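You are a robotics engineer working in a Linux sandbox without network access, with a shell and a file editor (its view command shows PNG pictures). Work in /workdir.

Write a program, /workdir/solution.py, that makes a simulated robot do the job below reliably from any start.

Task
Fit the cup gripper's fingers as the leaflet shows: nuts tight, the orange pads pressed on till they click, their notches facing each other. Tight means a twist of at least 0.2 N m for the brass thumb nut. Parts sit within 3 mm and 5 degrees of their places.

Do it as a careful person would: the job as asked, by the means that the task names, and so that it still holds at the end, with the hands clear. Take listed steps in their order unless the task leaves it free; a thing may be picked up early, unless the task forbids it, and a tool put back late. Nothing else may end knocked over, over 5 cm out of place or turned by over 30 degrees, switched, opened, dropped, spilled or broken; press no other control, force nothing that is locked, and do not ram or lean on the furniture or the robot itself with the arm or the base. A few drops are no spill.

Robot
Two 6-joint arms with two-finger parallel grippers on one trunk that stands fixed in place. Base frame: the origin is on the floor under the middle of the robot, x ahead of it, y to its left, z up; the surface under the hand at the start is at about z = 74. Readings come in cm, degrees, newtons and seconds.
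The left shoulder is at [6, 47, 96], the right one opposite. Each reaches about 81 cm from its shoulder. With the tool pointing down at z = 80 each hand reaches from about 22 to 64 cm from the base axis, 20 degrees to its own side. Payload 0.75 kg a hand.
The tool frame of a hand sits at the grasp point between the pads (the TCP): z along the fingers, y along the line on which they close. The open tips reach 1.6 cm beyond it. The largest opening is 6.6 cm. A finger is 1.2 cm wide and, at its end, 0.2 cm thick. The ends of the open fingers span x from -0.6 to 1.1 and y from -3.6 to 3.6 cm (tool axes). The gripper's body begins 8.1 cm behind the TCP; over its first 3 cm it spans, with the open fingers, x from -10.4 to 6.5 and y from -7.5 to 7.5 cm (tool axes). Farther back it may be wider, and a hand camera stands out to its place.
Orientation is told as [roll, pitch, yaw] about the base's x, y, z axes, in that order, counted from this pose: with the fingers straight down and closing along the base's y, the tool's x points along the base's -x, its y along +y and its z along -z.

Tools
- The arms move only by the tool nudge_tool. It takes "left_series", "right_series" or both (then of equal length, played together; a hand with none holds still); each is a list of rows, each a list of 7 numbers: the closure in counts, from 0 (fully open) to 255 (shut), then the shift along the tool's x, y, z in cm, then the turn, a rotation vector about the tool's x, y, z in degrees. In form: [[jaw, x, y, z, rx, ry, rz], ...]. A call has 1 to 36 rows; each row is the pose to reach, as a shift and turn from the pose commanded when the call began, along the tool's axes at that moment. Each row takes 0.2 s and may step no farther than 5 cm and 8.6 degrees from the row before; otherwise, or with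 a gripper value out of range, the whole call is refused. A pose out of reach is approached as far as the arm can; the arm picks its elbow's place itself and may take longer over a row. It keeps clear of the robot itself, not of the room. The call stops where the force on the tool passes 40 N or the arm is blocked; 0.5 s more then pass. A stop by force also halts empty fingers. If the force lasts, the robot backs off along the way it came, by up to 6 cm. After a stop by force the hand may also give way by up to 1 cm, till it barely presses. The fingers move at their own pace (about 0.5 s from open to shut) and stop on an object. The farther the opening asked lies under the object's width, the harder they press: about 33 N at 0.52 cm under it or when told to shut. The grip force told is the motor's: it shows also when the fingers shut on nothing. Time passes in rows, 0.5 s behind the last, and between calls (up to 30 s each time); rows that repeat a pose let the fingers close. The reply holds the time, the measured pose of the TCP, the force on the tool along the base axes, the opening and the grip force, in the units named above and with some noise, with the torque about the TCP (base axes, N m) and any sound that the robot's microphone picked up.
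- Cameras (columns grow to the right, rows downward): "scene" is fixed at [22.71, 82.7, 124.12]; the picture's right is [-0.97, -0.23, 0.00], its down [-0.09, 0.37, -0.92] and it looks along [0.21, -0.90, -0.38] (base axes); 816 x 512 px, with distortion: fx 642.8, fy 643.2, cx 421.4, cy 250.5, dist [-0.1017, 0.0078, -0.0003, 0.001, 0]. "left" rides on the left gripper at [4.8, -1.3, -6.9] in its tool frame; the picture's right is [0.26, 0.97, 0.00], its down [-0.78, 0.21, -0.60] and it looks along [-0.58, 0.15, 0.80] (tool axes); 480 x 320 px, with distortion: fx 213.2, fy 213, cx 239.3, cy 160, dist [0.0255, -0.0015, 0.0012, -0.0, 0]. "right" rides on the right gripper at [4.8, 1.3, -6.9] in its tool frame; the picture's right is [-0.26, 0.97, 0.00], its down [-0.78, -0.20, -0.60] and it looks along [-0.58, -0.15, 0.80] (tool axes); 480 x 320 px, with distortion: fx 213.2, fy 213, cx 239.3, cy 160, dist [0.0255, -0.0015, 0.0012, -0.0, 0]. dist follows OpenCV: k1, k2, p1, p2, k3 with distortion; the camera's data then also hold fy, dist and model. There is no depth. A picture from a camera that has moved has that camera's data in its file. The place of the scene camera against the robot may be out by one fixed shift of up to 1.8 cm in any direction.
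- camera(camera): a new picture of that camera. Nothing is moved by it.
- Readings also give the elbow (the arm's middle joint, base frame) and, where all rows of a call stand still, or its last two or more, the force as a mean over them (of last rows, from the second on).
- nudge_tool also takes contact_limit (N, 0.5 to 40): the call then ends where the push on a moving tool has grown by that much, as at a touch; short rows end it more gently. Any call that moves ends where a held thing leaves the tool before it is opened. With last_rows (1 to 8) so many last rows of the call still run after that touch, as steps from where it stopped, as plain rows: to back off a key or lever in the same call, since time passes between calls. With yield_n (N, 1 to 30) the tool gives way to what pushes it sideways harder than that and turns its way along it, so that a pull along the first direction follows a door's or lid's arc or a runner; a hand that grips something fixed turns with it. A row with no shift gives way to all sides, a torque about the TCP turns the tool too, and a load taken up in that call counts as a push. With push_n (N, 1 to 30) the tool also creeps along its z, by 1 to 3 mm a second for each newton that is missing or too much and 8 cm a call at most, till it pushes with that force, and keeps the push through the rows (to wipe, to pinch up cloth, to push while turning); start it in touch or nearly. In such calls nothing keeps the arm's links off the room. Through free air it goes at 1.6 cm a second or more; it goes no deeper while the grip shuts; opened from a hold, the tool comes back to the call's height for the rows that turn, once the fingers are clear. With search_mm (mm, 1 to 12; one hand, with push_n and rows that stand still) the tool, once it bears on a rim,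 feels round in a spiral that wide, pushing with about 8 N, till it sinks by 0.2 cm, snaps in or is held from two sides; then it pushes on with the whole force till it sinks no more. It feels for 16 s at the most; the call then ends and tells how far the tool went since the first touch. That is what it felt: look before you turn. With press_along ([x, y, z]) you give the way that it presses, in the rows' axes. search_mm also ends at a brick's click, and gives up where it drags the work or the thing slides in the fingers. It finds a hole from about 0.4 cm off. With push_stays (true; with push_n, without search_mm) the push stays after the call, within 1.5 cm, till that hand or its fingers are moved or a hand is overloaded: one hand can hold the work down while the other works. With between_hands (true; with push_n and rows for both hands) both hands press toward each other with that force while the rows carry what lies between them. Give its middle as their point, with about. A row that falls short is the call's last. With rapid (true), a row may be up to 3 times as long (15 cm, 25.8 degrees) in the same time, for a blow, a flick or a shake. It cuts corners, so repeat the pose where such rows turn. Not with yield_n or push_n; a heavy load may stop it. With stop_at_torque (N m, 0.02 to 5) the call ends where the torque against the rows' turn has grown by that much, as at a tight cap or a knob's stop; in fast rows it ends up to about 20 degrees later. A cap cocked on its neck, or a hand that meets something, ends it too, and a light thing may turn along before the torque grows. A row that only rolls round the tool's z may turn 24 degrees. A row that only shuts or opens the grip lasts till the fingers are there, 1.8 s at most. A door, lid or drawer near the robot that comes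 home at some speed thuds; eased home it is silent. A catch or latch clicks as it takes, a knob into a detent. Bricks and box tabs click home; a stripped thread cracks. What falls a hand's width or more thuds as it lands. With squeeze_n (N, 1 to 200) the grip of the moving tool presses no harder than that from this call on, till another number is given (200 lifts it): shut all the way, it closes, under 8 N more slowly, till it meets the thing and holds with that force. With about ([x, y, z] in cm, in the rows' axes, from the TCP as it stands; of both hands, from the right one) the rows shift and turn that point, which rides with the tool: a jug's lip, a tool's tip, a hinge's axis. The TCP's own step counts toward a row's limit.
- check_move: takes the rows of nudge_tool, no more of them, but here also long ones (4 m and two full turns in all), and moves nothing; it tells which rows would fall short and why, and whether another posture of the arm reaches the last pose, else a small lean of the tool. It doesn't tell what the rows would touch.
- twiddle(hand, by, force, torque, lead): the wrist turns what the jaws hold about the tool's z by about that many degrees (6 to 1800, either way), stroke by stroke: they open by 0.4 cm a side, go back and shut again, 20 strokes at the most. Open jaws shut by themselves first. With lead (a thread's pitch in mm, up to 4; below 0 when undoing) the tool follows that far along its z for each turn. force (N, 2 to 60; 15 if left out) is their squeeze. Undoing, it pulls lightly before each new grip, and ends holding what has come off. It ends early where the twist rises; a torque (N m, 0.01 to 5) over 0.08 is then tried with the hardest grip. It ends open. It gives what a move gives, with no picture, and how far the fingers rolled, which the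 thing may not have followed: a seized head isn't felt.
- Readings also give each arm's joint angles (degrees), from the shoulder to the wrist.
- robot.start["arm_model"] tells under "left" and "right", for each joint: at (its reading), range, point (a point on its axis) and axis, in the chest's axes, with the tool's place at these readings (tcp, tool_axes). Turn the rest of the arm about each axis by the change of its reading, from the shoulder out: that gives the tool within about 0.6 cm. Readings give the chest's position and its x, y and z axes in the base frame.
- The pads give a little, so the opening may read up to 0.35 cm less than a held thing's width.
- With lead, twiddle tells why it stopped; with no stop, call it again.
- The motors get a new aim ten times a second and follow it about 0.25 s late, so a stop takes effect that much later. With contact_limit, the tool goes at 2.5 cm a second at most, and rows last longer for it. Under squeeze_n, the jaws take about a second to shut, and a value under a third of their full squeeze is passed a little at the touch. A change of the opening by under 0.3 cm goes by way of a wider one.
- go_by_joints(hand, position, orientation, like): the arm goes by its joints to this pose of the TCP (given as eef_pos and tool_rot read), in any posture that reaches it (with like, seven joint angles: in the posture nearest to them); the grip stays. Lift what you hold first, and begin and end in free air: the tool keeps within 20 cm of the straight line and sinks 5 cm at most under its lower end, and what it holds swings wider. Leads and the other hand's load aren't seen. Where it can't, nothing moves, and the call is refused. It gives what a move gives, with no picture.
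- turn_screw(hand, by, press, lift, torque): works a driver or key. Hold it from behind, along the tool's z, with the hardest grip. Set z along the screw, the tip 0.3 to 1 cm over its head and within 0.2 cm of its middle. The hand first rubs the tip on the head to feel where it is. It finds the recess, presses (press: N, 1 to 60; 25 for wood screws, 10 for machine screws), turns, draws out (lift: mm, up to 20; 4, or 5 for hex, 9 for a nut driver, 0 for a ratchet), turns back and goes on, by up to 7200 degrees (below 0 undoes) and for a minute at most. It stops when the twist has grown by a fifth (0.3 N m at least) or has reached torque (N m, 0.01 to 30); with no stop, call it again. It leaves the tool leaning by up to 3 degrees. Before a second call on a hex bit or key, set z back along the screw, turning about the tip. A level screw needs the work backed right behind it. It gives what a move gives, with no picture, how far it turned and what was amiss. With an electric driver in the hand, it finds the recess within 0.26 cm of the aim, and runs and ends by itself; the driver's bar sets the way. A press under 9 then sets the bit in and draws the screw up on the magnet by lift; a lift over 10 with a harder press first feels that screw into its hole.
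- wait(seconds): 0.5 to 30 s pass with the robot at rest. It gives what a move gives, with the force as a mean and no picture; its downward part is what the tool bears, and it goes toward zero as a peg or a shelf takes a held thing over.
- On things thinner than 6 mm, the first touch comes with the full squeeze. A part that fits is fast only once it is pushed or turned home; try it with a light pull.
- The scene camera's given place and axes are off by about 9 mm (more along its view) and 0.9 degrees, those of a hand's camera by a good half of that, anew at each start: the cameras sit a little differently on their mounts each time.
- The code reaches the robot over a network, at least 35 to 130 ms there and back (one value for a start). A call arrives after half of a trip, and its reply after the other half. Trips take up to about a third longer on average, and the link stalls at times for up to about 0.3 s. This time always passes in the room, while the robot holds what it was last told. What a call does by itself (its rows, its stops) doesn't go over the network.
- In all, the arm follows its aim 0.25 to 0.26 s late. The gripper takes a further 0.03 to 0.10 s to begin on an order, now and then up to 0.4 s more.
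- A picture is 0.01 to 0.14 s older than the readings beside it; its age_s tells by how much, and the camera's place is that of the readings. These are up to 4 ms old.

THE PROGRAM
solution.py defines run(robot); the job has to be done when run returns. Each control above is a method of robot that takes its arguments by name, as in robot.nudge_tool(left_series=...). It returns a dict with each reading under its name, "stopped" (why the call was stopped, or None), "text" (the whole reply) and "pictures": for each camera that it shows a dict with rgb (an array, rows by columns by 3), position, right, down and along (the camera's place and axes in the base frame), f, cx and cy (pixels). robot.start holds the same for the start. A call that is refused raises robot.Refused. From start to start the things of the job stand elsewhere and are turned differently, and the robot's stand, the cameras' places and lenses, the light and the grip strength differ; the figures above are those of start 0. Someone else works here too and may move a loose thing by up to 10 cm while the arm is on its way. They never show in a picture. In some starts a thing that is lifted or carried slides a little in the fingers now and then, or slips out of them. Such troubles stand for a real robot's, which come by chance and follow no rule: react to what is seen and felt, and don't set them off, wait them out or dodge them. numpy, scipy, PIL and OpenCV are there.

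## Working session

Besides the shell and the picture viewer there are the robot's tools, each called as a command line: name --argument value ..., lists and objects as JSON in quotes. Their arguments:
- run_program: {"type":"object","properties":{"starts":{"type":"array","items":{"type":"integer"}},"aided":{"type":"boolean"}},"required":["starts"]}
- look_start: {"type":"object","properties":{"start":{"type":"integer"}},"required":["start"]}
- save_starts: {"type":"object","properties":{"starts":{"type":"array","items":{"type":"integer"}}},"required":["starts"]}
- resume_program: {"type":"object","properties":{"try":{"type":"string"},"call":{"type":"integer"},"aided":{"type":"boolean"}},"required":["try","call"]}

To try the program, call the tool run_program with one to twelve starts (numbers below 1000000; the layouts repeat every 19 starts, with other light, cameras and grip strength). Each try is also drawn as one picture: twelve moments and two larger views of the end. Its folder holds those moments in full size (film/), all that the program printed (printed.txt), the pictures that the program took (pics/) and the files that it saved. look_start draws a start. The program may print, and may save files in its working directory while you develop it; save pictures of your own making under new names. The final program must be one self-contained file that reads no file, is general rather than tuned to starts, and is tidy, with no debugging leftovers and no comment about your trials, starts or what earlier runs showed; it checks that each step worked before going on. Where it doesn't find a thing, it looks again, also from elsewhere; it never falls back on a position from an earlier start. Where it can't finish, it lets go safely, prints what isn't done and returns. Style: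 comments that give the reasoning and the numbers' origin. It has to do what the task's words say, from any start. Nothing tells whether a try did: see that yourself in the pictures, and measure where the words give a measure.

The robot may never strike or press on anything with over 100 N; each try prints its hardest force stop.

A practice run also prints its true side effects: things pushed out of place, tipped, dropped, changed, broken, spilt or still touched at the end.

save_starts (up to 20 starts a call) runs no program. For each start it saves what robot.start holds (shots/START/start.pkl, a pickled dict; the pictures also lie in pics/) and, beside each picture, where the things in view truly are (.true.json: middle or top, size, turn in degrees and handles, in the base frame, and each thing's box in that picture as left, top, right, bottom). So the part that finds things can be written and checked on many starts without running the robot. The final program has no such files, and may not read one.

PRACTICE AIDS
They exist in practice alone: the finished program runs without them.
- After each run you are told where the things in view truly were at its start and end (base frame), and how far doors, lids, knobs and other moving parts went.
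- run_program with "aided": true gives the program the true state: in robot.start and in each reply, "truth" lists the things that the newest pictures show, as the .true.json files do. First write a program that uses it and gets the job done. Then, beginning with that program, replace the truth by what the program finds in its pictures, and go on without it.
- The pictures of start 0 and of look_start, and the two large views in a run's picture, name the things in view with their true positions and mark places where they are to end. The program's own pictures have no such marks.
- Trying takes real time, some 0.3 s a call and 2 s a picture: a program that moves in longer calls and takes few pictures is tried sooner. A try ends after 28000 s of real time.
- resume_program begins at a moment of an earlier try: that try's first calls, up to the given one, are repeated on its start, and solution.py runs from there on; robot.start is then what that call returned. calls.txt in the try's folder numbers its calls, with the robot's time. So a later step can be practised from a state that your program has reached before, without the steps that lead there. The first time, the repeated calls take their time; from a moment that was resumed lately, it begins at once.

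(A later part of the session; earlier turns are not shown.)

View /tmp/r1025.png

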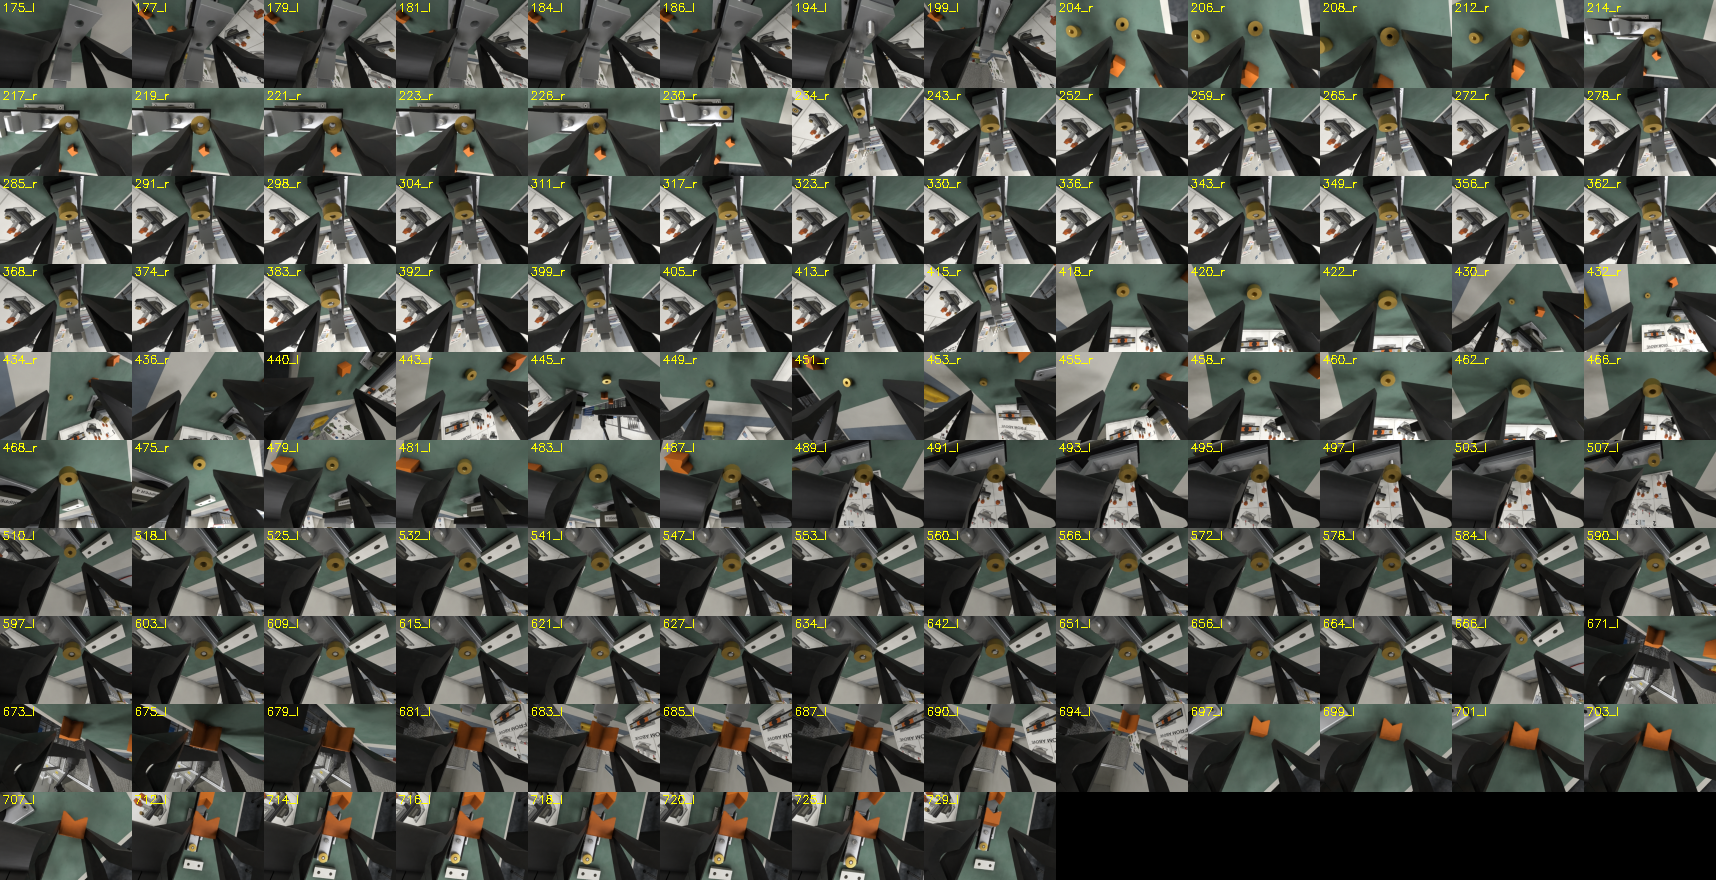

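View /tmp/r1028.png

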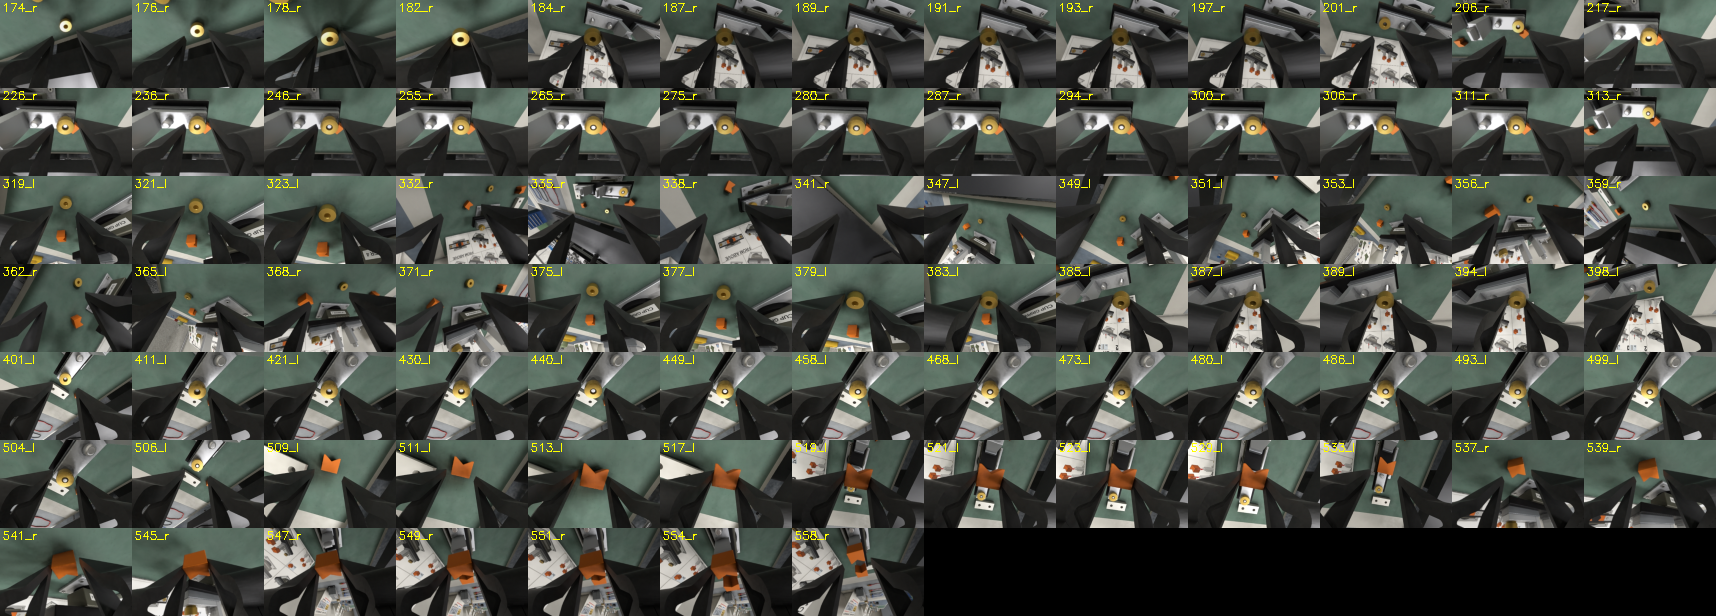

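View /tmp/r1029.png

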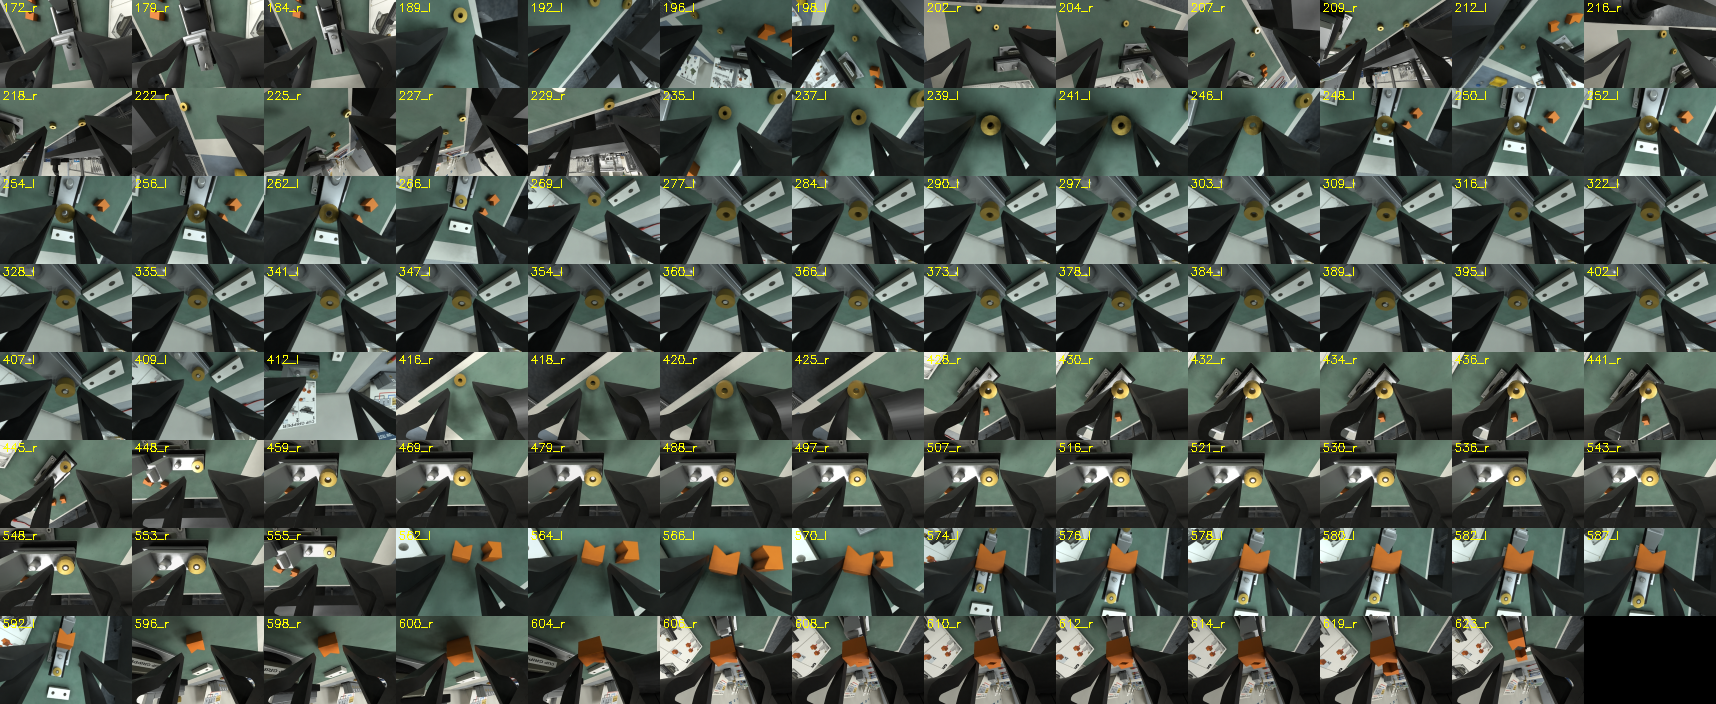

